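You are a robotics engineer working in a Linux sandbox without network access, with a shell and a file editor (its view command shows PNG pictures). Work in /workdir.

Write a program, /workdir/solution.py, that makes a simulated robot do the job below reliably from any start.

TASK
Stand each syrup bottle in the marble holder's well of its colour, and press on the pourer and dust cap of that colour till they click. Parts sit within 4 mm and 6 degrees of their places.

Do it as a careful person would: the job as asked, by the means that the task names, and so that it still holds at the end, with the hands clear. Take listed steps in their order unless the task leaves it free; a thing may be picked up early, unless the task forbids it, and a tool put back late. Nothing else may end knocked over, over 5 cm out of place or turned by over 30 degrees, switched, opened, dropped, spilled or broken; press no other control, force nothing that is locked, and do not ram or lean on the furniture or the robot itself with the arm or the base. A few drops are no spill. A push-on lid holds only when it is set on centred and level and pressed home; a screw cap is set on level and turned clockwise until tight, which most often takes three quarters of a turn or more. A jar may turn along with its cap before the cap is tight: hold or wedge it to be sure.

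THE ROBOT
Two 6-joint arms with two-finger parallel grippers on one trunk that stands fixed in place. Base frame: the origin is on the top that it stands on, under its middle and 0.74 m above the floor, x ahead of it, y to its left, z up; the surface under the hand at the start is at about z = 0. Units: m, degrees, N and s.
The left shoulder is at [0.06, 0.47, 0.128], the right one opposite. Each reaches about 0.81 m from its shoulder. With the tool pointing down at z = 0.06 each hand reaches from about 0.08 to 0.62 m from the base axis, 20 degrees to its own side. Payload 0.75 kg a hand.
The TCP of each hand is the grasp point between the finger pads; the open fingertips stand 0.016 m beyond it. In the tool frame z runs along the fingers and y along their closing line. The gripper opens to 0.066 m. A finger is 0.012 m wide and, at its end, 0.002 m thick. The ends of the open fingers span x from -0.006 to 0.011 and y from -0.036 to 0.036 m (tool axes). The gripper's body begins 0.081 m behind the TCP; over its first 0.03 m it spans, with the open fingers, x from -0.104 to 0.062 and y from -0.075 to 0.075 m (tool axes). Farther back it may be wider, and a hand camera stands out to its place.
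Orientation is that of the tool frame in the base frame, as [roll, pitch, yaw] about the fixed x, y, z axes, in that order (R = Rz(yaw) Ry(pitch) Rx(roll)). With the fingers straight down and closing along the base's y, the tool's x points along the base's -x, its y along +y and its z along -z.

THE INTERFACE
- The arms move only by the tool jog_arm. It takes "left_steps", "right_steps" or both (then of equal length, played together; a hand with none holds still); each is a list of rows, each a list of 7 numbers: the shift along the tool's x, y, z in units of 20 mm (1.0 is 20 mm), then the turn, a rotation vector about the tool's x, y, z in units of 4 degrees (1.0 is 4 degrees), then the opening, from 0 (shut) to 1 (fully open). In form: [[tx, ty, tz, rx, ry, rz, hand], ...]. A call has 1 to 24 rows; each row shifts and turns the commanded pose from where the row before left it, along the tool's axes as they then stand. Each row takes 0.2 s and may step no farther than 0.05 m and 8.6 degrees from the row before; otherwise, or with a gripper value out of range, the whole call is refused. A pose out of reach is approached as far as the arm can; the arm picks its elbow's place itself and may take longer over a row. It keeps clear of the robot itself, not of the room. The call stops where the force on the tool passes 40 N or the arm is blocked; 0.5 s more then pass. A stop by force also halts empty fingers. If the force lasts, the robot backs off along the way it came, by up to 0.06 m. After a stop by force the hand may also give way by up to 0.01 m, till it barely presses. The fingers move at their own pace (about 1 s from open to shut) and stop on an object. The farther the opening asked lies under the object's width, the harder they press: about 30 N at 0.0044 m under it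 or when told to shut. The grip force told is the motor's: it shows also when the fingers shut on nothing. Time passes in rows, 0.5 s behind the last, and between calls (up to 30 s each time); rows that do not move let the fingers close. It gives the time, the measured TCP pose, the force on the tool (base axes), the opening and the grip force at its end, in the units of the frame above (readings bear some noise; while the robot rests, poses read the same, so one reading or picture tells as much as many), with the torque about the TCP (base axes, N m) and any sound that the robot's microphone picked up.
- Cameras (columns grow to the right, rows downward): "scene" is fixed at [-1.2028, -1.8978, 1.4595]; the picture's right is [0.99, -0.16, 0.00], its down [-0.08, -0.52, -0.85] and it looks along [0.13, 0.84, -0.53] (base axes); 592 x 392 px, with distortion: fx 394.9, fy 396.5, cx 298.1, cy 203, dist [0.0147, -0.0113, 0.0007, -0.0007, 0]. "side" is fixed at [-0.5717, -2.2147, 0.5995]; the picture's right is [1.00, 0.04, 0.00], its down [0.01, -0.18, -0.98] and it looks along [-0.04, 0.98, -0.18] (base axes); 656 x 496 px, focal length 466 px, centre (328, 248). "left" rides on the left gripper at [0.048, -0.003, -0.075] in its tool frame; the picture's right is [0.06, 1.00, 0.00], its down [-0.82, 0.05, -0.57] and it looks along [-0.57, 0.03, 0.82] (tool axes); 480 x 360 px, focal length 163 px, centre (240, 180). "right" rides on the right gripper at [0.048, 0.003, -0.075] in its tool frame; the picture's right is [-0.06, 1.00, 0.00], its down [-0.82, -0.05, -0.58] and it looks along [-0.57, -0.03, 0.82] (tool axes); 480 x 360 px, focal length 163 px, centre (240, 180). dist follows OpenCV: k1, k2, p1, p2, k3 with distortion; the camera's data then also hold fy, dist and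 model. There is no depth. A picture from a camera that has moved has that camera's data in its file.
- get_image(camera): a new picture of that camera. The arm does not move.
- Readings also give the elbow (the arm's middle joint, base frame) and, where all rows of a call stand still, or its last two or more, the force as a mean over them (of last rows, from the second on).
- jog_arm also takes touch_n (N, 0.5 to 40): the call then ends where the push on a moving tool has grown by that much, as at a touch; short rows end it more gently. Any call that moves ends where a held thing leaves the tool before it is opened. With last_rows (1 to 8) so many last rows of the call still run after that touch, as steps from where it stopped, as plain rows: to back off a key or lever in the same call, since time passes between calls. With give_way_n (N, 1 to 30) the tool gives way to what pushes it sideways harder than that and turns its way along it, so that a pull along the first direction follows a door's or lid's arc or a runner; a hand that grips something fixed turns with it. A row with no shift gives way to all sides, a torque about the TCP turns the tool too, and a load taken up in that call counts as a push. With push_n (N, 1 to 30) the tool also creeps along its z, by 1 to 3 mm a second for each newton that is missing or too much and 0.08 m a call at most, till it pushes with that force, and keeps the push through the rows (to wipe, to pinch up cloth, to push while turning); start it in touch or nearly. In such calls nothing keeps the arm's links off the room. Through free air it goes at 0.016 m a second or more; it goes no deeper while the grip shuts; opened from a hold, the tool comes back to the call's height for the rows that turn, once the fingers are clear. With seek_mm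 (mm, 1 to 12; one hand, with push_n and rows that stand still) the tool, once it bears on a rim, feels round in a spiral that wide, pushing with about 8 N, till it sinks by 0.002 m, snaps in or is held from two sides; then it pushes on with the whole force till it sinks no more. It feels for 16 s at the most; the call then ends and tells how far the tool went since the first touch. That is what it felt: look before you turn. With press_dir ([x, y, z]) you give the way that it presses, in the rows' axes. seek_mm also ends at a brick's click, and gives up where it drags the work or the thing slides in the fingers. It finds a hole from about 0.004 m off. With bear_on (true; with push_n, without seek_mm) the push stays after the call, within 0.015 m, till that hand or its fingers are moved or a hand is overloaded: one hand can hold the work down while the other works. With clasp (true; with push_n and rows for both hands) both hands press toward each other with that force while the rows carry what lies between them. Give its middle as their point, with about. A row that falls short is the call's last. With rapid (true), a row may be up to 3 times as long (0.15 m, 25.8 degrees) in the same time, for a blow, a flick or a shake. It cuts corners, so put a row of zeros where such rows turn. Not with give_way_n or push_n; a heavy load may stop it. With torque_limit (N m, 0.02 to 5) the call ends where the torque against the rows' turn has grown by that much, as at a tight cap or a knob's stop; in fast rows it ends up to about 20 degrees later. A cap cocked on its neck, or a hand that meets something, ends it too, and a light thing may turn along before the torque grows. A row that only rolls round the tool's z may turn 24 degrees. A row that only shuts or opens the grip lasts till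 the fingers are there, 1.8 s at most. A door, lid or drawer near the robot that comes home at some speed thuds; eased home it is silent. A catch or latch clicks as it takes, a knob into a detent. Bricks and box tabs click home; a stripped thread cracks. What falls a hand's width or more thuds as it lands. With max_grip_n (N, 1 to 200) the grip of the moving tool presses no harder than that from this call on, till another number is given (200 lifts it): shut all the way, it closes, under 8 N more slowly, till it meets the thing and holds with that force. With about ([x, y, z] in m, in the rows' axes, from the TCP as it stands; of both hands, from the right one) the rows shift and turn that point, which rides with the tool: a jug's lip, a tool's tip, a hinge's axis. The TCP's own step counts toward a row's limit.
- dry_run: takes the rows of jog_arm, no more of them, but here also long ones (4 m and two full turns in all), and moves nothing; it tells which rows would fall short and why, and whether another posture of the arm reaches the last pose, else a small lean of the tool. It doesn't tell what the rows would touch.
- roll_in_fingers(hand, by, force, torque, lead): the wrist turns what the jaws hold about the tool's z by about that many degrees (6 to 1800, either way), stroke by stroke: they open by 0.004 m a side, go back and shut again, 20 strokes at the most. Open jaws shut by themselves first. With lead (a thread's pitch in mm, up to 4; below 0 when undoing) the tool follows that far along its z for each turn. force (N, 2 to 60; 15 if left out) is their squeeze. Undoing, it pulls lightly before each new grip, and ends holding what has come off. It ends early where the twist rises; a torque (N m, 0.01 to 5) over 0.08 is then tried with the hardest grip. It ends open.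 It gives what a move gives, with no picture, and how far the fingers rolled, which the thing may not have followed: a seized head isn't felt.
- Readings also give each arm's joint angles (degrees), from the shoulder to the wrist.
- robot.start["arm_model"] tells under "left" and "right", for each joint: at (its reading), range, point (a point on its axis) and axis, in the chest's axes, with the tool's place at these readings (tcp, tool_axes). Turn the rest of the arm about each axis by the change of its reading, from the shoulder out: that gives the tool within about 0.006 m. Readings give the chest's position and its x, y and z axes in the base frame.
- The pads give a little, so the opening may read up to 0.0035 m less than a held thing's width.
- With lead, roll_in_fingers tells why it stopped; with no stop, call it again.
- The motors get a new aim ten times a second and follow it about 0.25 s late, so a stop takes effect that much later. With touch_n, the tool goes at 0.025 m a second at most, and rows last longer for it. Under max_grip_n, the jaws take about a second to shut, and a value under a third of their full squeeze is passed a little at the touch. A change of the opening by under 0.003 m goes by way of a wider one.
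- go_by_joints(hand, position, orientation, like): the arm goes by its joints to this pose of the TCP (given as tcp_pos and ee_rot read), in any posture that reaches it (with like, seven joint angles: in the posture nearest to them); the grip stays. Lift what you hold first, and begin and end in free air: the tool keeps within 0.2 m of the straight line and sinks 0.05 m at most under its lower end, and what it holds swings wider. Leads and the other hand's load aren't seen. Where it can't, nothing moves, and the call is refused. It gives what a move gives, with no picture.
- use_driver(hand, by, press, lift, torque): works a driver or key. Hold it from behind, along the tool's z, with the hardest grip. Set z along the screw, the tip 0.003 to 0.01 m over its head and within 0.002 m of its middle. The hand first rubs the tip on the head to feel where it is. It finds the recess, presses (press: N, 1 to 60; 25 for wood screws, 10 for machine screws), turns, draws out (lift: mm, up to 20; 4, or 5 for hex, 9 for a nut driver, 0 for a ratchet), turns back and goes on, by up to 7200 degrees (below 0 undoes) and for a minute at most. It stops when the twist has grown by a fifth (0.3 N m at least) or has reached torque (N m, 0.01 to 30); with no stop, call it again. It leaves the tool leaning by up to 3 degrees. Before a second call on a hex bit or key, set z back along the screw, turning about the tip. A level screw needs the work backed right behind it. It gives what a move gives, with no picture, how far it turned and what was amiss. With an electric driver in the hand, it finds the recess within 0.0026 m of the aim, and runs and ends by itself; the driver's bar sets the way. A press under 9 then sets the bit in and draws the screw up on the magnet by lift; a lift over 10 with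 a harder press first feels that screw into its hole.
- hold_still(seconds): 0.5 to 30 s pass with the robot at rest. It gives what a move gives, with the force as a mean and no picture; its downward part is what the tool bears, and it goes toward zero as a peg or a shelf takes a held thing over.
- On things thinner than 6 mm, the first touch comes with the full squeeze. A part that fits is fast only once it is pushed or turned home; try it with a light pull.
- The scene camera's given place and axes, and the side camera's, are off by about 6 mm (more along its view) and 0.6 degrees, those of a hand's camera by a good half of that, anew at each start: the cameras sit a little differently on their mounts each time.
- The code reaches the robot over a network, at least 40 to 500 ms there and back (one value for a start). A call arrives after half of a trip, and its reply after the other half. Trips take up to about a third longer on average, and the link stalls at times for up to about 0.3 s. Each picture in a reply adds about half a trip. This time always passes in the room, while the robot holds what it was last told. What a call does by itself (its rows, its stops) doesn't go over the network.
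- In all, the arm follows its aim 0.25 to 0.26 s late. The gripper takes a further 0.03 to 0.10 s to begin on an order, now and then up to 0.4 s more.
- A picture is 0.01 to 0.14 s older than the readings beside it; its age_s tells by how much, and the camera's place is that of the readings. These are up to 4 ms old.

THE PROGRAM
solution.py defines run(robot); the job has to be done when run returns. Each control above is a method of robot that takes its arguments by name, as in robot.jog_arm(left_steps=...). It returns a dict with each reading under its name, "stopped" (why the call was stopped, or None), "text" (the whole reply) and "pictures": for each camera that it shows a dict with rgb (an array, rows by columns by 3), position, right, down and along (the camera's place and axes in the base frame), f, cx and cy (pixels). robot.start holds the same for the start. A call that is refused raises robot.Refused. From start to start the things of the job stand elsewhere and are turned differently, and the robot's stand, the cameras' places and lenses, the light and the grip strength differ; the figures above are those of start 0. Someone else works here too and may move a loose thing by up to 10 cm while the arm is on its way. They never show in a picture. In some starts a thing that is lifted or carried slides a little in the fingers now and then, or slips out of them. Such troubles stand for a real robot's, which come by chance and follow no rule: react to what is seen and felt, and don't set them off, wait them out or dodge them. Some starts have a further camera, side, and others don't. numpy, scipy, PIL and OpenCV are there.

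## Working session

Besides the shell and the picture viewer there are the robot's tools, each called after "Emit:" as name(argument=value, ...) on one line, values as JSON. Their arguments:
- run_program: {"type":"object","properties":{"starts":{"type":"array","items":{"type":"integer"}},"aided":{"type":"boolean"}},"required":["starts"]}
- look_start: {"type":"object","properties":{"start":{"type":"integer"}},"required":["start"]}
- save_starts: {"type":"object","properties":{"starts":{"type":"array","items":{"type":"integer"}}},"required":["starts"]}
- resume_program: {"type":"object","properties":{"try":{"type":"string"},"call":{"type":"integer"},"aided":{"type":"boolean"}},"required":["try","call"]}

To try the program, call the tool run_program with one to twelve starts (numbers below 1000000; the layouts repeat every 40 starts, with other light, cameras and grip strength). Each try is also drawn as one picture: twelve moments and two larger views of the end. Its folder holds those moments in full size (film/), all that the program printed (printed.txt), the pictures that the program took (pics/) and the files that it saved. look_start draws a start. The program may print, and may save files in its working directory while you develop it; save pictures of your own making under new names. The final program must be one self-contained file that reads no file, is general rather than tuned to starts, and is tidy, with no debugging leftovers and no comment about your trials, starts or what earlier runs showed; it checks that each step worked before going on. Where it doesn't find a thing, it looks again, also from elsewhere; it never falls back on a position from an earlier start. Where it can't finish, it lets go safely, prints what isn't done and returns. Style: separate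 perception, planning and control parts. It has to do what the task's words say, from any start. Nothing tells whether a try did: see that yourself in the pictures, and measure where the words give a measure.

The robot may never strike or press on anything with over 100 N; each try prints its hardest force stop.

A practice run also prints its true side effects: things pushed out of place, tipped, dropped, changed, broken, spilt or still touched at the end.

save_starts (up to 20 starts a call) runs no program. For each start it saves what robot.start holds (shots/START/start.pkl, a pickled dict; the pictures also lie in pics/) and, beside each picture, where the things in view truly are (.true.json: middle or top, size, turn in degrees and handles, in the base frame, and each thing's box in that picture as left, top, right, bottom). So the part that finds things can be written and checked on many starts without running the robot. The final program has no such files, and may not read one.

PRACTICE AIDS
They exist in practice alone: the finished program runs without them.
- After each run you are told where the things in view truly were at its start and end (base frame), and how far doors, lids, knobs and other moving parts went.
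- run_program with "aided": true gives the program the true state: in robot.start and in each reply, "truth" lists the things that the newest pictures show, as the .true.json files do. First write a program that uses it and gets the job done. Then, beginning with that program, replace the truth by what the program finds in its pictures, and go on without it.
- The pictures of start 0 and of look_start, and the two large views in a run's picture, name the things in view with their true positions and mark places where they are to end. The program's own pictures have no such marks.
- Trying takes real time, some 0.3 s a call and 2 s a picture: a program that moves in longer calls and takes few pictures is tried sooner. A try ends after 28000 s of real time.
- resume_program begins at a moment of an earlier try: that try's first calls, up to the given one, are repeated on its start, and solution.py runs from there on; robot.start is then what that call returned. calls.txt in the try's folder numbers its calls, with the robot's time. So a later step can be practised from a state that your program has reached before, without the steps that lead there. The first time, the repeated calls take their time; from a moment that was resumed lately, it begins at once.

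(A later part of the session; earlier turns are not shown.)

```bash
cd /workdir && cat src/c_parts.py src/d_scene.py
```

```text
# ---- the parts, whose outlines depend on where they are seen from ----

def contour(profile, eye, edge, spacing):
    """The outline of a convex solid of revolution as it is seen from `eye`."""
    height, radius = np.asarray(profile, float).T
    out, bearing = np.hypot(eye[0], eye[1]) + 1e-9, np.arctan2(eye[1], eye[0])
    faces = np.vstack([[0, -1], unit(np.c_[np.diff(height), -np.diff(radius)]), [0, 1]])
    parts = []
    for i, (z, r) in enumerate(zip(height, radius)):
        rim = Outline.circle(UP * z, r, max(12, int(2 * np.pi * r / spacing)), edge)
        facing = [n[0] * (rim.outward @ eye - r) + n[1] * (eye[2] - z) > 0 for n in faces[i:i + 2]]
        sharp = unit(faces[i] + faces[i + 1])
        rim.outward = sharp[0] * rim.outward + sharp[1] * UP
        parts.append(rim.where(facing[0] != facing[1]))
        n = faces[i + 1]
        cosine = (r - n[1] / n[0] * (eye[2] - z)) / out if n[0] > 1e-6 else 2
        for angle in bearing + np.array([-1, 1]) * np.arccos(cosine) if abs(cosine) < 1 else ():
            ray = np.array([np.cos(angle), np.sin(angle), 0])
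            start, end = r * ray + UP * z, radius[i + 1] * ray + UP * height[i + 1]
            count = max(1, int(norm(np.cross(end - start, unit(eye - start))) / spacing))
            parts.append(Outline.line(start, end, n[0] * ray + n[1] * UP, count, edge))
    return Outline.join(parts)


def in_line_with(points, profile, eye, margin=0.0008):
    """Which points are seen in front of or behind a convex solid of revolution."""
    solid = rings(profile)
    view = along_axis(solid.mean(axis=0) - eye)
    distance = norm(solid.mean(axis=0) - eye)
    solid, points = ((p[:, :2] / p[:, 2:] * distance) for p in ((solid - eye) @ view, (points - eye) @ view))
    hull = cv2.convexHull(solid.astype(np.float32))[:, 0]
    inward = unit(np.roll(hull, -1, axis=0) - hull) @ np.array([[0, 1], [-1, 0]])
    return (points @ inward.T - (hull * inward).sum(axis=1)).min(axis=1) > -margin


def bottle_outline(colour, eye):
    """The sides and the border lines of the label, and the mouth, which shows dark from above."""
    low, high = BAND
    label = contour(((low, BOTTLE.radius), (high, BOTTLE.radius)), eye, Edge(TINT[colour], 3), 0.002)
    parts = [label.where(abs(label.tangent[:, 2]) > 0.9)]
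    for height, way in ((low, -1), (high, 1)):
        rim = Outline.circle(UP * height, BOTTLE.radius, 48, Edge(TINT[colour], 4))
        parts.append(rim.where((rim.outward * unit(eye - rim.points)).sum(axis=1) > 0.35))
        parts[-1].outward[:] = way * UP
    if unit(eye - UP * BOTTLE.height)[2] > 0.4:
        parts += [Outline.circle(UP * BOTTLE.height, NECK[-1][1], 40, Edge(-BRIGHTNESS, 5)),
                  Outline.circle(UP * BOTTLE.height, BORE, 30, Edge(BRIGHTNESS, 6))]
    return Outline.join(parts)


def pourer_outline(colour, eye):
    plastic, parts = Edge(HUE[colour], 3, TINTED), []
    for solid, edge, spacing, others in ((COLLAR, plastic, 0.001, (BOSS, SPOUT)), (BOSS, plastic, 0.001, (COLLAR, SPOUT)),
                                         (CORK, Edge(-BRIGHTNESS, 4), 0.002, (COLLAR,))):
        line = contour(solid, eye, edge, spacing)
        parts.append(line.where(~np.any([in_line_with(line.points, other, eye) for other in others], axis=0)))
    spout = contour(SPOUT, eye, Edge(BRIGHTNESS, 5, PLAIN), 0.001)
    return Outline.join(parts + [spout.where(spout.points[:, 2] > SPOUT[0][0] + 0.002)])


def cap_outline(colour, eye):
    return contour(THIMBLE, eye, Edge(HUE[colour], 3, TINTED), 0.001)


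def outline_of(part):
    draw = {BOTTLE: bottle_outline, POURER: pourer_outline, CAP: cap_outline}[part.shape]
    return lambda eye: draw(part.colour, eye)


def sight_held(picture, part, grip, spread, start=None, reaches=(3, 2, 1.5)):
    """The fit of a part in the fingers, in the tool frame."""
    view = (picture, picture.rig.mount(picture.side), picture.fingers())
    return fit_outline([view], outline_of(part), grip, spread, reaches, start)


def sight_gripped(picture, part, grip):
    """The pose in the tool frame of a part that the fingers have shut on but not lifted."""
    up = picture.tool[2, :3]
    ahead = np.cross(up, [0, 1, 0])
    ways = [np.r_[0.0015 * ahead, 0, 0, 0], np.r_[0.0004 * up, 0, 0, 0], [0, 0.0005, 0, 0, 0, 0]]
    for axis in np.eye(3):
        ways.append(1 * DEG * np.r_[np.cross(axis, -part.shape.hold * grip[:3, 2]), axis])
    fit = sight_held(picture, part, grip, np.transpose(ways) @ ways, reaches=(4, 3, 2, 1.5))
    return fit.pose if fit.quality > 0.4 else grip


def follow_held(picture, part, grip):
    """The part's pose in the tool frame now that it may have slid from `grip`, or None if unseen."""
    swing = np.cross([0, 1, 0], -part.shape.hold * grip[:3, 2])
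    down = -picture.tool[2, :3] * [1, 0, 1]

    def spread(slide, twist):
        ways = np.array([np.r_[slide * unit(down), 0, 0, 0], np.r_[twist * swing, 0, twist, 0]])
        return ways.T @ ways + np.diag([0.3 * slide, 0.0005, 0.3 * slide, 1 * DEG, 0.1 * DEG, 1 * DEG]) ** 2

    kept = sight_held(picture, part, grip, spread(0.0006, 1 * DEG))
    if kept.quality > 0.6 and norm(carry(kept.pose, part.shape.heart) - carry(grip, part.shape.heart)) < 0.0012:
        return grip
    starts = [nudged(grip, np.r_[slide * unit(down) + twist * swing, 0, twist, 0])
              for slide in np.arange(-0.004, 0.013, 0.002) for twist in np.array([0, -10, 10, -22, 22]) * DEG]
    slid = max((sight_held(picture, part, grip, spread(0.005, 10 * DEG), start, (4, 2.5, 1.5)) for start in starts),
               key=lambda fit: fit.matched - 0.5 * fit.expected)
    if slid.quality > max(0.5, kept.quality + 0.2):
        return slid.pose
    return kept.pose if kept.quality > 0.3 else None


def likeness(picture, camera, hidden, part, at, play=0.004):
    """How well a patch of the part's colour fills its silhouette, and how much this view counts."""
    relative = inverse(camera) @ at
    heart = carry(relative, part.shape.heart)
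    if heart[2] < 0.03 or (abs(picture.pixels(heart) - picture.centre) > picture.centre).any():
        return 0.0, 0.0
    solids = part.shape.tinted + ((CORK,) if part.shape is POURER else ())
    clouds = [picture.pixels(carry(relative, rings(solid, 12))) for solid in solids]
    low, high = np.vstack(clouds).min(axis=0), np.vstack(clouds).max(axis=0)
    if (high - low).max() > 400:
        return 0.0, 0.0
    shift, rim = int(np.ceil(play * picture.focal / heart[2])), 2 + int(0.2 * (high - low).min())
    origin = np.floor(low) - rim
    width, height = (high - origin).astype(int) + rim + 2
    model = np.zeros((height, width), np.uint8)
    for value, cloud in reversed(list(enumerate(clouds))):
        cv2.fillConvexPoly(model, cv2.convexHull(np.round((cloud - origin) * 16).astype(np.int32)),
                           1 if value < len(part.shape.tinted) else 2, shift=4)
    grid = np.dstack(np.meshgrid(np.arange(-shift, width + shift), np.arange(-shift, height + shift))) + origin
    known, classes = picture.sample(hidden, grid, outside=1) == 0, picture.sample(picture.classes, grid)

    def overlap(found, drawn):
        return cv2.matchTemplate((found & known).astype(np.float32), drawn.astype(np.float32), cv2.TM_CCORR)

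    coloured, body = classes == CLASS[part.colour], model == 1
    shared, visible = overlap(coloured, body), overlap(known, body)
    around = cv2.dilate(body.astype(np.uint8), np.ones((2 * rim + 1,) * 2)) > 0
    score = shared / np.maximum(visible + overlap(coloured, around) - shared, 0.4 * body.sum() + 1)
    if part.shape is POURER:
        cork = overlap(known, model == 2)
        score *= 1 - 0.4 * (cork - overlap(classes == CLASS["dark"], model == 2)) / (cork + 0.15 * body.sum() + 1)
    share = visible[shift, shift] / max(body.sum(), 1)
    sharpness = min(1.0, 2 * part.shape.radius * picture.focal / norm(heart) / 12)
    return float(score.max()), float(np.clip(2 * share - 0.8, 0, 1)) * sharpness


# ---- the scene: where the holder, the furniture and the parts are ----

def box_distance(points, at, size):
    """Signed distances from a box that stands on the z = 0 of its pose."""
    beyond = abs(carry(inverse(at), points) - UP * size[2] / 2) - np.asarray(size) / 2
    return norm(np.maximum(beyond, 0)) + np.minimum(beyond.max(axis=-1), 0)


class TableMap:
    """What the pictures show at each spot of the table."""

    CELL, LOW, HIGH = 0.005, np.array([-0.2, -0.8]), np.array([0.85, 0.8])

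    def __init__(self, pictures):
        x, y = np.meshgrid(*(np.arange(a, b, self.CELL) for a, b in zip(self.LOW, self.HIGH)), indexing="ij")
        self.spots = np.dstack([x, y, 0 * x])
        self.floor, self.raised = (self.shares(pictures, height) for height in (0, STAND_SIZE[2]))

    def shares(self, pictures, height):
        """The share of the views in which each spot at this height shows as wood, white or dark."""
        views = []
        for picture in pictures:
            camera = picture.camera
            seen = carry(inverse(camera), self.spots + UP * height)
            pixels = picture.pixels(seen)
            clear = picture.sample(cv2.dilate(picture.hand(), np.ones((9, 9))), pixels, outside=1) == 0
            clear &= (seen[..., 2] > 0.02) & (norm(seen) < 2.5 * camera[2, 3])
            views.append(np.where(clear, picture.sample(picture.classes, pixels), 255))
        count = np.maximum((np.array(views) != 255).sum(axis=0), 1)
        return {name: (np.array(views) == CLASS[name]).sum(axis=0) / count for name in ("wood", "white", "dark")}

    def bare(self, margin):
        """The spots with nothing but table round them."""
        wood = (self.floor["wood"] > 0.4).astype(np.uint8)
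        return self.spots[cv2.distanceTransform(wood, cv2.DIST_L2, 3) * self.CELL > margin]

    def rectangle(self, evidence, size, headings, open_back=False):
        """The pose at which a rectangle best covers the evidence while its border avoids it."""
        reach = int(norm(size[:2]) / 2 / self.CELL) + 6
        offsets = self.CELL * np.dstack(np.meshgrid(*[np.arange(-reach, reach + 1)] * 2, indexing="ij"))
        best = (0.35, None)
        for heading in headings:
            local = offsets @ turn(2, heading)[:2, :2]
            beyond = (abs(local) - size[:2] / 2).max(axis=-1)
            kernel = np.clip(-beyond / self.CELL * 2, -1, 1) * (beyond < 0.015) * np.where(beyond > -0.015, 1, 0.4)
            kernel *= local[..., 1] < 0 if open_back else 1
            score = cv2.filter2D(evidence.astype(np.float32), -1, kernel / abs(kernel).sum(),
                                 borderType=cv2.BORDER_CONSTANT)
            if score.max() > best[0]:
                best = (score.max(), pose(self.spots.reshape(-1, 3)[score.argmax()], turn(2, heading)))
        return best[1]

    def stand(self):
        wood = np.maximum(self.floor["wood"], self.raised["wood"])
        evidence = np.clip(self.raised["dark"] - 3 * wood - 2 * self.raised["white"], -1, 1)
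        return self.rectangle(evidence, STAND_SIZE, np.arange(0, 180, 2) * DEG)

    def leaflet(self):
        evidence = np.clip(np.minimum(2 * self.floor["white"], 1) - 3 * self.floor["wood"], -1, 1)
        return self.rectangle(evidence, LEAFLET_SIZE, np.arange(-130, -50, 1.5) * DEG, open_back=True)


class Scene:
    def __init__(self):
        self.holder = self.stand = self.leaflet = self.table = None
        self.parts = []
        for colour in COLOURS:
            base = None
            for shape in SHAPES:
                base = Part(shape, colour, base)
                self.parts.append(base)

    def map_table(self, pictures):
        self.table = TableMap(pictures)
        self.stand, self.leaflet = self.table.stand(), self.table.leaflet()

    def home(self, part):
        """The pose in which a part is to end."""
        if part.base is None:
            return pose(carry(self.holder, well_middle(part.colour)) - UP * WELL_DEPTH)
        return pose(part.base.pose[:3, 3] + UP * part.shape.seat)

    def blocks(self):
        """The poses and sizes of the things that parts may stand on."""
        return [(at, size) for at, size in ((self.holder, HOLDER_SIZE), (self.stand, STAND_SIZE)) if at is not None]

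    def placed(self, but=()):
        return [part for part in self.parts if part.pose is not None and part not in but]

    def paint_part(self, picture, mask, part):
        for solid in part.shape.solids:
            picture.paint(mask, carry(inverse(picture.camera) @ part.pose, rings(solid)))

    def view(self, picture, point, but=()):
        """A picture with its camera's pose and a mask of what may hide a point from it."""
        camera, mask = picture.camera, picture.hand()
        eye = camera[:3, 3]
        for part in self.placed(but):
            if norm(carry(part.pose, UP * part.shape.height / 2) - eye) < norm(point - eye):
                self.paint_part(picture, mask, part)
        for at, size in self.blocks():
            if box_distance(np.linspace(eye, point, 60), at, size).min() < -0.003:
                picture.paint(mask, carry(inverse(camera) @ at, corners(size)))
        return picture, camera, mask

    def colour_view(self, picture, part):
        """A picture with its camera's pose and a mask of what else may show the part's colour."""
        camera, mask = picture.camera, picture.hand()
        for other in self.placed(but=[part]):
            if other.colour == part.colour:
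                self.paint_part(picture, mask, other)
        x, y = np.diag([LABEL_SIZE[0] + 0.004, LABEL_SIZE[1] + 0.012, 0])[:2] / 2
        label = label_middle(part.colour) + np.array([x + y, x - y, y - x, -x - y])
        picture.paint(mask, carry(inverse(camera) @ self.holder, np.vstack([label, label[1::2] * [1, 1, 0]])))
        if self.leaflet is not None:
            u, v = np.meshgrid(np.linspace(-0.5, 0.5, 9), np.linspace(0.03, 1, 9))
            face = np.dstack([u * LEAFLET_SIZE[0], v * LEAFLET_SETBACK - LEAFLET_SIZE[1] / 2, v * LEAFLET_SIZE[2]])
            picture.paint(mask, carry(inverse(camera) @ self.leaflet, face.reshape(-1, 3)))
        return picture, camera, cv2.dilate(mask, np.ones((3, 3)))

    def supports(self, spot, play=0.012):
        """The heights at which a thing may rest at a spot."""
        heights = [0.0]
        for at, size in self.blocks():
            beyond = (abs(carry(inverse(at), spot)[:2]) - size[:2] / 2).max()
            if beyond < play:
                heights = [size[2]] + (heights if beyond > -play else [])
        return heights

    def guesses(self, part, views):
        """The poses of a part that the patches of its colour suggest, the likeliest first."""
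        shape, found = part.shape, []
        upright = [np.eye(3)]
        lying = [turn(2, heading) @ turn(1, np.pi / 2) for heading in np.arange(0, 360, 40) * DEG]
        patches = [(view, pixels) for view in views for pixels in view[0].blobs(part.colour, 10, view[2])]
        for (view, pixels), height, attitudes in itertools.product(
                sorted(patches, key=lambda p: -len(p[1])), (0.0, STAND_SIZE[2], HOLDER_SIZE[2]), (upright, lying)):
            picture, camera, _ = view
            heart = picture.on_plane(pixels.mean(axis=0), height + (shape.radius if attitudes is lying else shape.heart[2]))
            area = len(pixels) * (carry(inverse(camera), heart)[2] / picture.focal) ** 2
            known = any(score > 0.55 and norm(heart - spot) < 0.004 and kind is attitudes for score, _, spot, kind in found)
            if (not known and height in self.supports(heart) and 0.7 < area / shape.radius ** 2 < 16
                    and (heart[:2] > TableMap.LOW).all() and (heart[:2] < TableMap.HIGH).all()):
                poses = [pose(heart - attitude @ shape.heart, attitude) for attitude in attitudes]
                found.append(max(((likeness(*view, part, at)[0], at, heart, attitudes) for at in poses), key=lambda g: g[0]))
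        return [at for score, at, _, _ in sorted(found, key=lambda g: -g[0])[:16] if score > 0.3]

    def candidates(self, part, pictures):
        """Poses at which the pictures agree that a part may be: each with its score and best pictures."""
        views, found = [self.colour_view(picture, part) for picture in pictures], []
        for at in self.guesses(part, views):
            scores, weights = np.array([likeness(*view, part, at) for view in views]).T
            score = weights @ (scores - 0.35) * (1 if lean(at) < 0.1 else 0.85)
            if score > 0.12:
                found.append((score, at, [pictures[i] for i in np.argsort(-scores * weights)[:3] if weights[i] > 0]))
        return found

    def measure(self, part, pictures, guess, sideways=0.008, upward=0.003, reaches=(6, 4, 3, 2, 1.5)):
        """Fit a resting part to its edges in the pictures.

        A first picture leaves the distance open, so with several the fit begins all along its ray.
        """
        turns = [0.02] * 3 if lean(guess) < 0.5 else [3, 3, 20]
        spread = np.r_[sideways, sideways, upward, np.array(turns) * DEG]
        heart = carry(guess, part.shape.heart)
        views = [self.view(picture, heart, but=[part]) for picture in pictures]
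        start = guess
        if len(views) > 1:
            ray = unit(heart - views[0][1][:3, 3])
            start = max((fit_outline(views, outline_of(part), guess, spread, (4, 2), shifted(guess, ray * step))
                         for step in np.arange(-4, 5) * upward), key=lambda fit: fit.matched).pose
            reaches = (2, 1.5)
        return fit_outline(views, outline_of(part), guess, spread, reaches, start)

    def measure_holder(self, pictures):
        views = []
        for picture in pictures:
            mask = picture.hand()
            for part in self.placed():
                if part.pose[2, 3] + part.shape.height > HOLDER_SIZE[2] + 0.005:
                    self.paint_part(picture, mask, part)
            views.append((picture, picture.camera, mask))
        return fit_outline(views, lambda eye: HOLDER_OUTLINE, self.holder, [0.004] * 3 + [0.7 * DEG] * 3, (4, 3, 2, 1.5))

    def confirms(self, part, pictures):
        """Whether the pictures leave no doubt that a part is where it was last seen."""
        if part.pose is None:
            return False
        scores, weights = np.array([likeness(*self.colour_view(p, part), part, part.pose) for p in pictures]).T
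        return weights @ (scores - 0.35) >= 0

    def recognise(self, part, picture):
        """The fit of a part that the picture shows about where it was last seen, or None."""
        view, heart = self.colour_view(picture, part), carry(part.pose, part.shape.heart)
        guesses = [part.pose] + [shifted(part.pose, picture.on_plane(pixels.mean(axis=0), heart[2]) - heart)
                                 for pixels in picture.blobs(part.colour, 10, view[2])]
        fits = [self.measure(part, [picture], at) for at in guesses if norm((at - part.pose)[:3, 3]) < 0.02]
        fits = [fit for fit in fits if fit.quality > 0.5 and fit.matched > 12
                and likeness(*view, part, fit.pose, 0.001)[0] > (0.15 if part.shape is BOTTLE else 0.5)]
        return max(fits, key=lambda fit: fit.matched, default=None)

    def find(self, parts, pictures):
        """Give poses to as many of the parts as the pictures show, each patch to one part only."""
        for part in parts:
            part.pose = None
        for colour in COLOURS:
            rivals = [part for part in parts if part.colour == colour]

            def worth(choice):
                hearts = [carry(c[1], part.shape.heart) for part, c in zip(rivals, choice) if c]
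                clash = any(norm((a - b)[:2]) < 0.025 for a, b in itertools.combinations(hearts, 2))
                return -1 if clash else sum(np.sqrt(c[0]) for c in choice if c)

            options = [self.candidates(part, pictures) + [None] for part in rivals]
            for part, choice in zip(rivals, max(itertools.product(*options), key=worth)):
                if choice:
                    fit = self.measure(part, choice[2], choice[1], upward=0.002, reaches=(3, 2, 1.5))
                    part.pose = fit.pose if fit.quality > 0.45 else choice[1]
```

```bash
cd /workdir && sed -n 72,118p src/b_vision.py; cat src/e_plan.py
```

```text
        if flat.size == 0:
            return np.zeros(grid.shape[:-1] + image.shape[2:], image.dtype)
        values = cv2.remap(image, flat, None, blend, borderValue=(outside,) * 3)
        return values.reshape(grid.shape[:-1] + image.shape[2:])

    def paint(self, mask, seen, value=1):
        """Fill in the convex outline of points that are given in the camera's frame."""
        seen = seen[seen[:, 2] > 0.004]
        if len(seen) > 2:
            corners = np.round(np.clip(self.pixels(seen), -4000, 4000) * 16).astype(np.int32)
            cv2.fillConvexPoly(mask, cv2.convexHull(corners), value, shift=4)

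    def blank(self):
        return np.zeros(self.rgb.shape[:2], np.uint8)

    def fingers(self):
        """A mask of what the fingers hide."""
        mask, to_camera = self.blank(), inverse(self.rig.mount(self.side))
        for hull, way in itertools.product(FINGER_HULLS, (-1, 1)):
            self.paint(mask, carry(to_camera, (hull + [0, self.opening / 2, 0]) * [1, way, 1]))
        return mask

    def hand(self):
        """A mask of what the fingers and the thing in them hide."""
        mask = self.fingers()
        if self.held:
            shape, grip = self.held
            for solid in shape.solids:
                self.paint(mask, carry(inverse(self.rig.mount(self.side)) @ grip, rings(solid)))
        return mask

    @cached_property
    def floats(self):
        return self.rgb.astype(np.float32)

    @cached_property
    def classes(self):
        """A byte for each pixel: see CLASS."""
        smooth = cv2.GaussianBlur(self.floats, (0, 0), 0.7) + 4
        a, b = np.log(smooth[..., 0] / smooth[..., 1]), np.log(smooth[..., 2] / smooth[..., 1])
        level = smooth.max(axis=2)
        wood = (level > 60) & (abs(a - WOOD_CHROMA[0]) < 0.14) & (abs(b - WOOD_CHROMA[1]) < 0.22)
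        cast = (np.median(a[wood]), np.median(b[wood])) if wood.sum() > 3000 else WOOD_CHROMA
        a, b = a - cast[0], b - cast[1]
        bright = np.median(level[wood]) if wood.sum() > 3000 else 130.0
        off = 0.88 * a + 0.47 * b  # wood and all greys lie along a line; this is the distance from it
        grey = (abs(off) < 0.17) & (b > 0.17)


# ======================================================================================
# PLANNING: which arm takes a part, how it holds it, and the way there
# ======================================================================================

PAD = np.array([0.003, 0.0, 0.009])  # where the pads bear, in the tool frame
FINGER_ROOM = 0.026                  # how much wider than a part the fingers open
HOVER = 0.032                        # how far over its goal the hand steadies itself
COMPLIANCE = 1 / np.array([55.0, 200.0, 180.0, 13.0, 38.0, 10.0])  # of each joint, in radians per N m
TILTS = np.array([-55, -45, -35, -10, 0, 10, 18, 26, 34, 42, 50, 58]) * DEG
YAWS = np.arange(0, 360, 12) * DEG


def surface(low, high, spacing):
    """Points on the faces of a box."""
    points = np.array(list(itertools.product(*(np.linspace(a, b, max(2, round((b - a) / spacing) + 1))
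                                               for a, b in zip(low, high)))))
    return points[((points == low) | (points == high)).any(axis=1)]


FINGER = np.vstack([np.linspace(a, b, 8) for a, b in (
    ([0.009, 0.001, 0.016], [0.022, 0.024, -0.04]), ([-0.002, 0.001, 0.016], [-0.022, 0.024, -0.045]),
    ([0.009, 0.0, 0.016], [0.02, 0.002, -0.04]), ([-0.002, 0.0, 0.016], [-0.021, 0.004, -0.045]))]
    + [surface([-0.022, 0.004, -0.075], [0.028, 0.028, -0.052], 0.024)])
PALM = np.vstack([surface([-0.025, -0.075, -0.12], [0.025, 0.075, -0.081], 0.019),
                  surface([-0.104, -0.023, -0.14], [-0.04, 0.023, -0.081], 0.021),
                  surface([0.04, -0.023, -0.125], [0.064, 0.023, -0.073], 0.021)])
LIMB_RADIUS = 0.045


def limb_points(arm, q):
    """Points along the middle of the hand, the forearm and the upper arm."""
    elbow, wrist, _, tool = arm.links(q)
    return np.stack([a + share * (b - a) for a, b, shares in (
        (wrist, tool[..., :3, 3], (0, 0.15, 0.3)), (wrist, elbow, np.arange(1, 9) / 8),
        (elbow, arm.shoulder, (0.15, 0.3, 0.45))) for share in shares], axis=-2)


def grip_pose(shape, tilt, yaw):
    """The tool's pose in the frame of a part that it holds."""
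    matrix = turn(2, yaw) @ turn(1, np.pi - tilt)
    return pose(UP * shape.hold - matrix @ PAD, matrix)


def aligned(tool, grip, goal):
    """The pose nearest to `tool` at which a part, held at `grip`, has its foot and axis at a goal's."""
    axis = tool[:3, :3] @ grip[:3, 2]
    swing = np.cross(axis, goal[:3, 2])
    matrix = rotation(unit(swing) * np.arctan2(norm(swing), axis @ goal[:3, 2])) @ tool[:3, :3]
    return pose(goal[:3, 3] - matrix @ grip[:3, 3], matrix)


def lookout(tool):
    """The pose from which a goal is looked at before the hand goes down to it."""
    return shifted(tool, 0.066 * UP - 0.035 * tool[..., :3, 2])


def lever(arm, q):
    """How the heights of the elbow, the wrist and the tool change with each joint."""
    elbow, wrist, _, tool = arm.links(np.asarray(q)[..., None, :] + 1e-5 * np.eye(7, 6, -1))
    return [(z[..., 1:] - z[..., :1]) / 1e-5 for z in (elbow[..., 2], wrist[..., 2], tool[..., 2, 3])]


class Obstacles:
    """Signed distances from everything that one arm must not touch."""

    def __init__(self, scene, rig, side, other_joints, but=(), standing_on=None):
        other = other_side(side)
        self.scene, self.floor = scene, 0.0
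        self.boxes = scene.blocks()
        if standing_on is not None:  # the fingers have to come near what the part stands on
            self.floor = -0.01
            self.boxes = [(at, size - 0.01 * UP * (abs(size[2] - standing_on) < 0.008)) for at, size in self.boxes]
        self.drums = [(part.pose, solid[0][0], solid[-1][0], max(0.006, max(r for _, r in solid)))
                      for part in scene.placed(but) for solid in part.shape.solids]
        self.drums += [(np.eye(4), 0, 0.035, 0.056), (np.eye(4), 0, 0.085, 0.042),
                       (pose([0.01, 0, 0.04], turn(1, -12 * DEG)), 0, 0.9, 0.024)]  # the mast
        for arm in rig.arms.values():
            foot = pose(arm.shoulder * [1, 1, 0])
            self.drums += [(foot, 0, 0.025, 0.104), (foot, 0, 0.08, 0.075), (foot, 0, 0.16, 0.055)]
        self.other = np.vstack([limb_points(rig.arms[other], other_joints),
                                carry(rig.tool(other, other_joints), PALM[::12] * [0.6, 0.6, 0.7])])

    def distance(self, points):
        flat = points.reshape(-1, 3)
        nearest = np.minimum(flat[:, 2] - self.floor, cKDTree(self.other).query(flat, distance_upper_bound=0.2)[0] - 0.07)
        for at, size in self.boxes:
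            near = flat[:, 2] < size[2] + 0.06
            nearest[near] = np.minimum(nearest[near], box_distance(flat[near], at, size))
        if self.scene.leaflet is not None:
            face = unit([0, -LEAFLET_SIZE[2], LEAFLET_SETBACK])
            over_face = (carry(inverse(self.scene.leaflet), flat) + [0, LEAFLET_SIZE[1] / 2, 0]) @ face
            nearest = np.minimum(nearest, np.maximum(box_distance(flat, self.scene.leaflet, LEAFLET_SIZE), over_face) - 0.004)
        for at, low, high, radius in self.drums:
            reach = high + radius + 0.06
            near = (abs(flat[:, 0] - at[0, 3]) < reach) & (abs(flat[:, 1] - at[1, 3]) < reach) & (flat[:, 2] < at[2, 3] + reach)
            x, y, z = carry(inverse(at), flat[near]).T
            out, up = np.hypot(x, y) - radius, np.maximum(low - z, z - high)
            inside = np.minimum(np.maximum(out, up), 0)
            nearest[near] = np.minimum(nearest[near], np.hypot(np.maximum(out, 0), np.maximum(up, 0)) + inside)
        return nearest.reshape(points.shape[:-1])


class Reach:
    """What one arm can do among the obstacles, with a given opening and load."""

    def __init__(self, rig, side, obstacles, opening, held=None):
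        self.rig, self.side, self.arm, self.obstacles, self.held = rig, side, rig.arms[side], obstacles, held
        finger = FINGER + [0, opening / 2, 0]
        self.points = np.vstack([finger, finger * [1, -1, 1], PALM])
        if held:
            shape, grip = held
            self.points = np.vstack([self.points] + [carry(grip, rings(np.vstack([solid, np.mean(solid[:2], axis=0)]), 10))
                                                     for solid in shape.solids])

    def clearance(self, q):
        hand = self.obstacles.distance(carry(self.rig.tool(self.side, q), self.points)).min(axis=-1)
        return np.minimum(hand, self.obstacles.distance(limb_points(self.arm, q)).min(axis=-1) - LIMB_RADIUS)

    def costs(self, tools, pressing=False):
        """How awkward it is to go down to each tool pose; infinite where it cannot be done."""
        stages = np.stack([tools, shifted(tools, HOVER * UP), shifted(tools, 0.055 * UP), lookout(tools)])
        q = self.rig.joints(self.side, stages)
        slack = self.arm.slack(q).min(axis=0)
        usable = (slack > 0) & (abs(q - q[0]).max(axis=(0, 2)) < 50 * DEG)
        cost, q = np.full(len(tools), np.inf), q[:, usable]
        if usable.any():
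            room = self.clearance(q[[0, 1, 3]]).min(axis=0)
            arms = lever(self.arm, q[0])[2]
            bend = norm((COMPLIANCE * arms)[:, 3:]) * 10 / DEG
            cost[usable] = np.where(room < 0.002, np.inf, (
                (np.maximum(0.02 - room, 0) / 0.007) ** 2 + (np.maximum(14 - slack[usable] / DEG, 0) / 10) ** 2
                + (q[0, :, 3] / (90 * DEG)) ** 2 + (q[0, :, 5] / (140 * DEG)) ** 2
                + ((COMPLIANCE * arms ** 2).sum(axis=1) / 0.003) ** 2 + pressing * (bend / 3) ** 2))
        return cost

    def straight(self, start, tool):
        """Joint angles along the straight line from joint angles to a tool pose."""
        here = self.rig.tool(self.side, start)
        step = difference(tool, here)
        return self.rig.joints(self.side, np.array([nudged(here, share * step) for share in np.linspace(0, 1, 9)]))

    def sweep(self, start, goal, level):
        """Joint angles from one posture to another, never lower than the line between their heights."""
        share = np.linspace(0, 1, 33)[:, None]
        q = start + share * (goal - start)
        if not level:
            return q
        tools = self.rig.tool(self.side, q)
        tools[:, 2, 3] = np.linspace(tools[0, 2, 3], tools[-1, 2, 3], len(q))
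        if self.held and self.held[0] is BOTTLE:
            axes = tools[:, :3, :3] @ self.held[1][:3, 2]
            wanted = unit(axes[0] + share * (axes[-1] - axes[0]))
            tools[:, :3, :3] = Rotation.from_rotvec(np.cross(axes, wanted)).as_matrix() @ tools[:, :3, :3]
        return self.rig.joints(self.side, tools)

    def raised(self, q, height):
        """The way up from a posture to a height, drawing in where the arm is too short for it."""
        tool = self.rig.tool(self.side, q)
        inward = unit((self.arm.shoulder - tool[:3, 3]) * [1, 1, 0])
        for drawn in (0, 0.02, 0.05, 0.09):
            way = self.straight(q, shifted(tool, UP * (height - tool[2, 3]) + drawn * inward))
            if self.smooth(way):
                return way
        return None

    def smooth(self, way):
        """Whether the arm can follow the way; it may be near a limit where the way ends."""
        slack = self.arm.slack(way)
        return slack.min() > min(0, slack[0], slack[-1]) - 1 * DEG and slack.min() > -8 * DEG and (
            abs(np.diff(way, axis=0)).max() < 20 * DEG)

    def passable(self, legs, margin):
        if not all(leg is not None and self.smooth(leg) for leg in legs):
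            return False
        way = np.vstack(legs)
        tools = self.rig.tool(self.side, way)
        if self.held and self.held[0] is BOTTLE:
            upright = (tools[:, 2, :3] @ self.held[1][:3, 2])
            if upright.min() < min(np.cos(15 * DEG), upright[0] - 0.02):
                return False
        room = self.clearance(way)
        ends = [room[i] - 0.003 + 0.25 * norm(tools[:, :3, 3] - tools[i, :3, 3]) for i in (0, -1)]
        return (room > np.minimum(margin, np.minimum(*ends))).all()

    def route(self, start, goal, margin=0.025):
        """The legs of the lowest clear way between two postures, or None."""
        low, high = sorted(self.rig.tool(self.side, np.array([start, goal]))[:, 2, 3])
        for margin, height in itertools.product((margin, margin / 2), np.r_[0, np.arange(low + 0.03, 0.42, 0.03)]):
            up, down = (self.raised(q, height) if self.rig.tool(self.side, q)[2, 3] < height else np.array([q, q])
                        for q in (start, goal))
            for level in (True, False) if up is not None and down is not None else ():
                legs = [up, self.sweep(up[-1], down[-1], level), down[::-1]]
                if self.passable(legs, margin):
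                    return [leg for leg in legs if abs(leg[-1] - leg[0]).max() > 1e-6]
        return None

    def detour(self, start, goal):
        """A route by way of a posture high over the table, or None."""
        tool = self.rig.tool(self.side, start)
        for radius, share, swivel in itertools.product((0.36, 0.46, 0.27), (0.5, 0.0, 1.0), (0, 0.7, -0.7)):
            bearing = start[0] + share * (goal[0] - start[0])
            heading = np.arctan2(-tool[0, 1], tool[1, 1])
            via = self.rig.joints(self.side, pose(
                self.arm.shoulder * [1, 1, 0] + turn(2, bearing) @ [radius, 0, 0.3], turn(2, bearing + swivel - heading) @ tool[:3, :3]))
            if self.arm.slack(via) > 5 * DEG and self.clearance(via) > 0.03:
                first = self.route(start, via)
                second = first and self.route(via, goal)
                if second:
                    return first + second
        return None


@dataclass
class Move:
    """One arm's part in getting a part home: the tool's pose at the grasp and where the part goes."""
    side: str
    grasp: np.ndarray
    goal: np.ndarray
    final: bool
    cost: float


class Planner:
    RELAY_COST = 7.0

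    def __init__(self, scene, rig):
        self.scene, self.rig = scene, rig
        self.rest = {side: self.overlook(side, 0, 0.25, 0.3) for side in SIDES}
        self.failures = []  # tool poses that went badly, to be shunned next time

    def reach(self, side, opening, held=None, but=(), standing_on=None):
        """What an arm can do while the other one rests."""
        obstacles = Obstacles(self.scene, self.rig, side, self.rest[other_side(side)], but, standing_on)
        return Reach(self.rig, side, obstacles, opening, held)

    def costs(self, side, part, tools, support, pressing=False):
        """The costs of tool poses at which the open fingers are round a part."""
        but = [part] + ([part.base, part.base.base] if part.base and support > 0.08 else [])
        cost = self.reach(side, part.shape.width + FINGER_ROOM, but=but, standing_on=support).costs(tools, pressing)
        for failed_side, failed in self.failures:
            alike = (norm(tools[:, :3, 3] - failed[:3, 3]) < 0.03) & (norm((tools - failed)[:, :3, :3].reshape(-1, 9)) < 0.6)
            cost += 2.0 * alike * (failed_side == side)
        return cost

    def grasps(self, side, part, at):
        """For each tilt in the hand: the cheapest tool pose to take a resting part with, and its cost."""
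        shape, lying = part.shape, lean(at) > 0.5
        support = min(carry(at, rings(np.vstack(shape.solids)))[:, 2])
        if lying:
            across = unit(np.cross(UP, at[:3, 2]))
            at = pose(at[:3, 3], np.c_[np.cross(across, at[:3, 2]), across, at[:3, 2]])
        tilts, yaws = np.meshgrid(TILTS, np.array([0, np.pi]) if lying else YAWS, indexing="ij")
        tools = at @ grip_pose(shape, tilts.ravel(), yaws.ravel())
        tips = carry(tools, FINGER[[0, 8]])[..., 2].min(axis=1)
        tools = shifted(tools, np.maximum(support + 0.003 - tips, 0)[:, None] * UP)
        slope = np.arccos(-tools[:, 2, 2])
        cost = np.full(len(tools), np.inf)
        usable = (slope < 60 * DEG) & (lying | (tilts.ravel() > -20 * DEG))
        cost[usable] = self.costs(side, part, tools[usable], support) + (slope[usable] / (45 * DEG)) ** 2
        best = cost.reshape(tilts.shape).argmin(axis=1) + np.arange(len(TILTS)) * tilts.shape[1]
        return tools[best], cost[best]

    def settings(self, side, part, grips, goal, final):
        """For each pose of the tool on a part: the cheapest tool pose to set it at a goal, and its cost."""
        tools = (goal @ pose([0, 0, 0], turn(2, YAWS)) @ grips[:, None]).reshape(-1, 4, 4)
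        cost = self.costs(side, part, tools, goal[2, 3], final and part.shape is not BOTTLE)
        best = cost.reshape(len(grips), -1).argmin(axis=1) + np.arange(len(grips)) * len(YAWS)
        return tools[best], cost[best]

    def homing(self, side, part):
        """For each tilt in the hand: the cost of putting a part home."""
        cost, usable = np.full(len(TILTS), np.inf), TILTS > -20 * DEG
        cost[usable] = self.settings(side, part, grip_pose(part.shape, TILTS[usable], 0), self.scene.home(part), True)[1]
        return cost + ((TILTS - 12 * DEG) / (28 * DEG)) ** 2

    def spots(self, part, near, side, taker):
        """Free spots on the table where one arm may stand a part for another to take it."""
        spots = self.scene.table.bare(0.035)
        spots = spots[(spots[:, 0] > 0.1) & (spots[:, 0] < 0.5)][::7]
        obstacles = self.reach(side, 0, but=[part]).obstacles
        obstacles.floor = -1
        room = np.minimum(obstacles.distance(spots + 0.02 * UP), obstacles.distance(spots + 0.08 * UP))
        score = (np.maximum(0.085 - room, 0) / 0.03) ** 2 + sum(
            ((norm((spots - self.rig.arms[s].shoulder)[:, :2]) - 0.4) / 0.11) ** 2 for s in (side, taker))
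        score += norm(spots - near)
        chosen = []
        for i in np.argsort(score):
            if len(chosen) < 3 and room[i] > 0.04 and all(norm(spots[i] - spot[:3, 3]) > 0.07 for spot in chosen):
                chosen.append(pose(spots[i]))
        return chosen

    def plan(self, part):
        """The best next move for a resting part: straight home or by way of the table; or None."""
        grasps = {side: self.grasps(side, part, part.pose) for side in SIDES}
        homing = {side: self.homing(side, part) for side in SIDES}
        moves = []

        def offer(side, cost, goal, final):
            cost = grasps[side][1] + cost
            if np.isfinite(cost.min()):
                moves.append(Move(side, grasps[side][0][cost.argmin()], goal, final, cost.min()))

        for side in SIDES:
            offer(side, homing[side], self.scene.home(part), True)
        giver, taker = min(SIDES, key=lambda s: grasps[s][1].min()), min(SIDES, key=lambda s: homing[s].min())
        least = grasps[giver][1].min() + homing[taker].min() + self.RELAY_COST
        if np.isfinite(least) and all(move.cost > least for move in moves):
            for spot in self.spots(part, part.pose[:3, 3], giver, taker):
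                onward = (self.grasps(taker, part, spot)[1] + homing[taker]).min()
                setting = self.settings(giver, part, grip_pose(part.shape, TILTS, 0), spot, False)[1]
                offer(giver, setting + onward + self.RELAY_COST, spot, False)
        return min(moves, key=lambda move: move.cost, default=None)

    def viewpoints(self, side, target, count, seen, heights=(0.2, 0.27), tilts=(-10, 40)):
        """Postures, as unlike each other and those `seen` as may be, that have a target in clear view."""
        rng, arm = np.random.default_rng(len(seen)), self.rig.arms[side]
        bearing = np.arctan2(*(target - arm.shoulder)[1::-1])
        turns = turn(2, bearing + rng.uniform(-75, 75, 500) * DEG) @ turn(1, np.pi - rng.uniform(*tilts, 500) * DEG)
        cameras = pose([0, 0, 0], turns) @ self.rig.mount(side)
        rays = np.einsum("nij,nj->ni", cameras[:, :3, :3], rng.uniform([-0.4, -0.75, 1], [0.4, -0.35, 1], (500, 3)))
        drop = rng.uniform(*heights, 500) + cameras[:, 2, 3] - target[2]
        q = self.rig.joints(side, pose(target - cameras[:, :3, 3] + rays * (drop / rays[:, 2])[:, None], turns))
        q = q[(arm.slack(q) > 6 * DEG) & (abs(q[:, 0]) < 130 * DEG)]
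        q = q[self.reach(side, FULL_OPENING).clearance(q) > 0.04] if len(q) else q
        chosen = []
        while len(chosen) < min(count, len(q)):
            chosen.append(q[norm(q[:, None] - np.array(list(seen) + chosen)).min(axis=1).argmax()])
        return chosen

    def overlook(self, side, inward, radius, height, tilt=0, swivel=0):
        """A posture over the table, by its bearing from the shoulder toward the other arm, in degrees."""
        way = -DEG if side == "left" else DEG
        place = self.rig.arms[side].shoulder * [1, 1, 0] + turn(2, way * inward) @ [radius, 0, height]
        return self.rig.joints(side, pose(place, turn(2, way * (inward + swivel)) @ turn(1, np.pi - tilt * DEG)))
```

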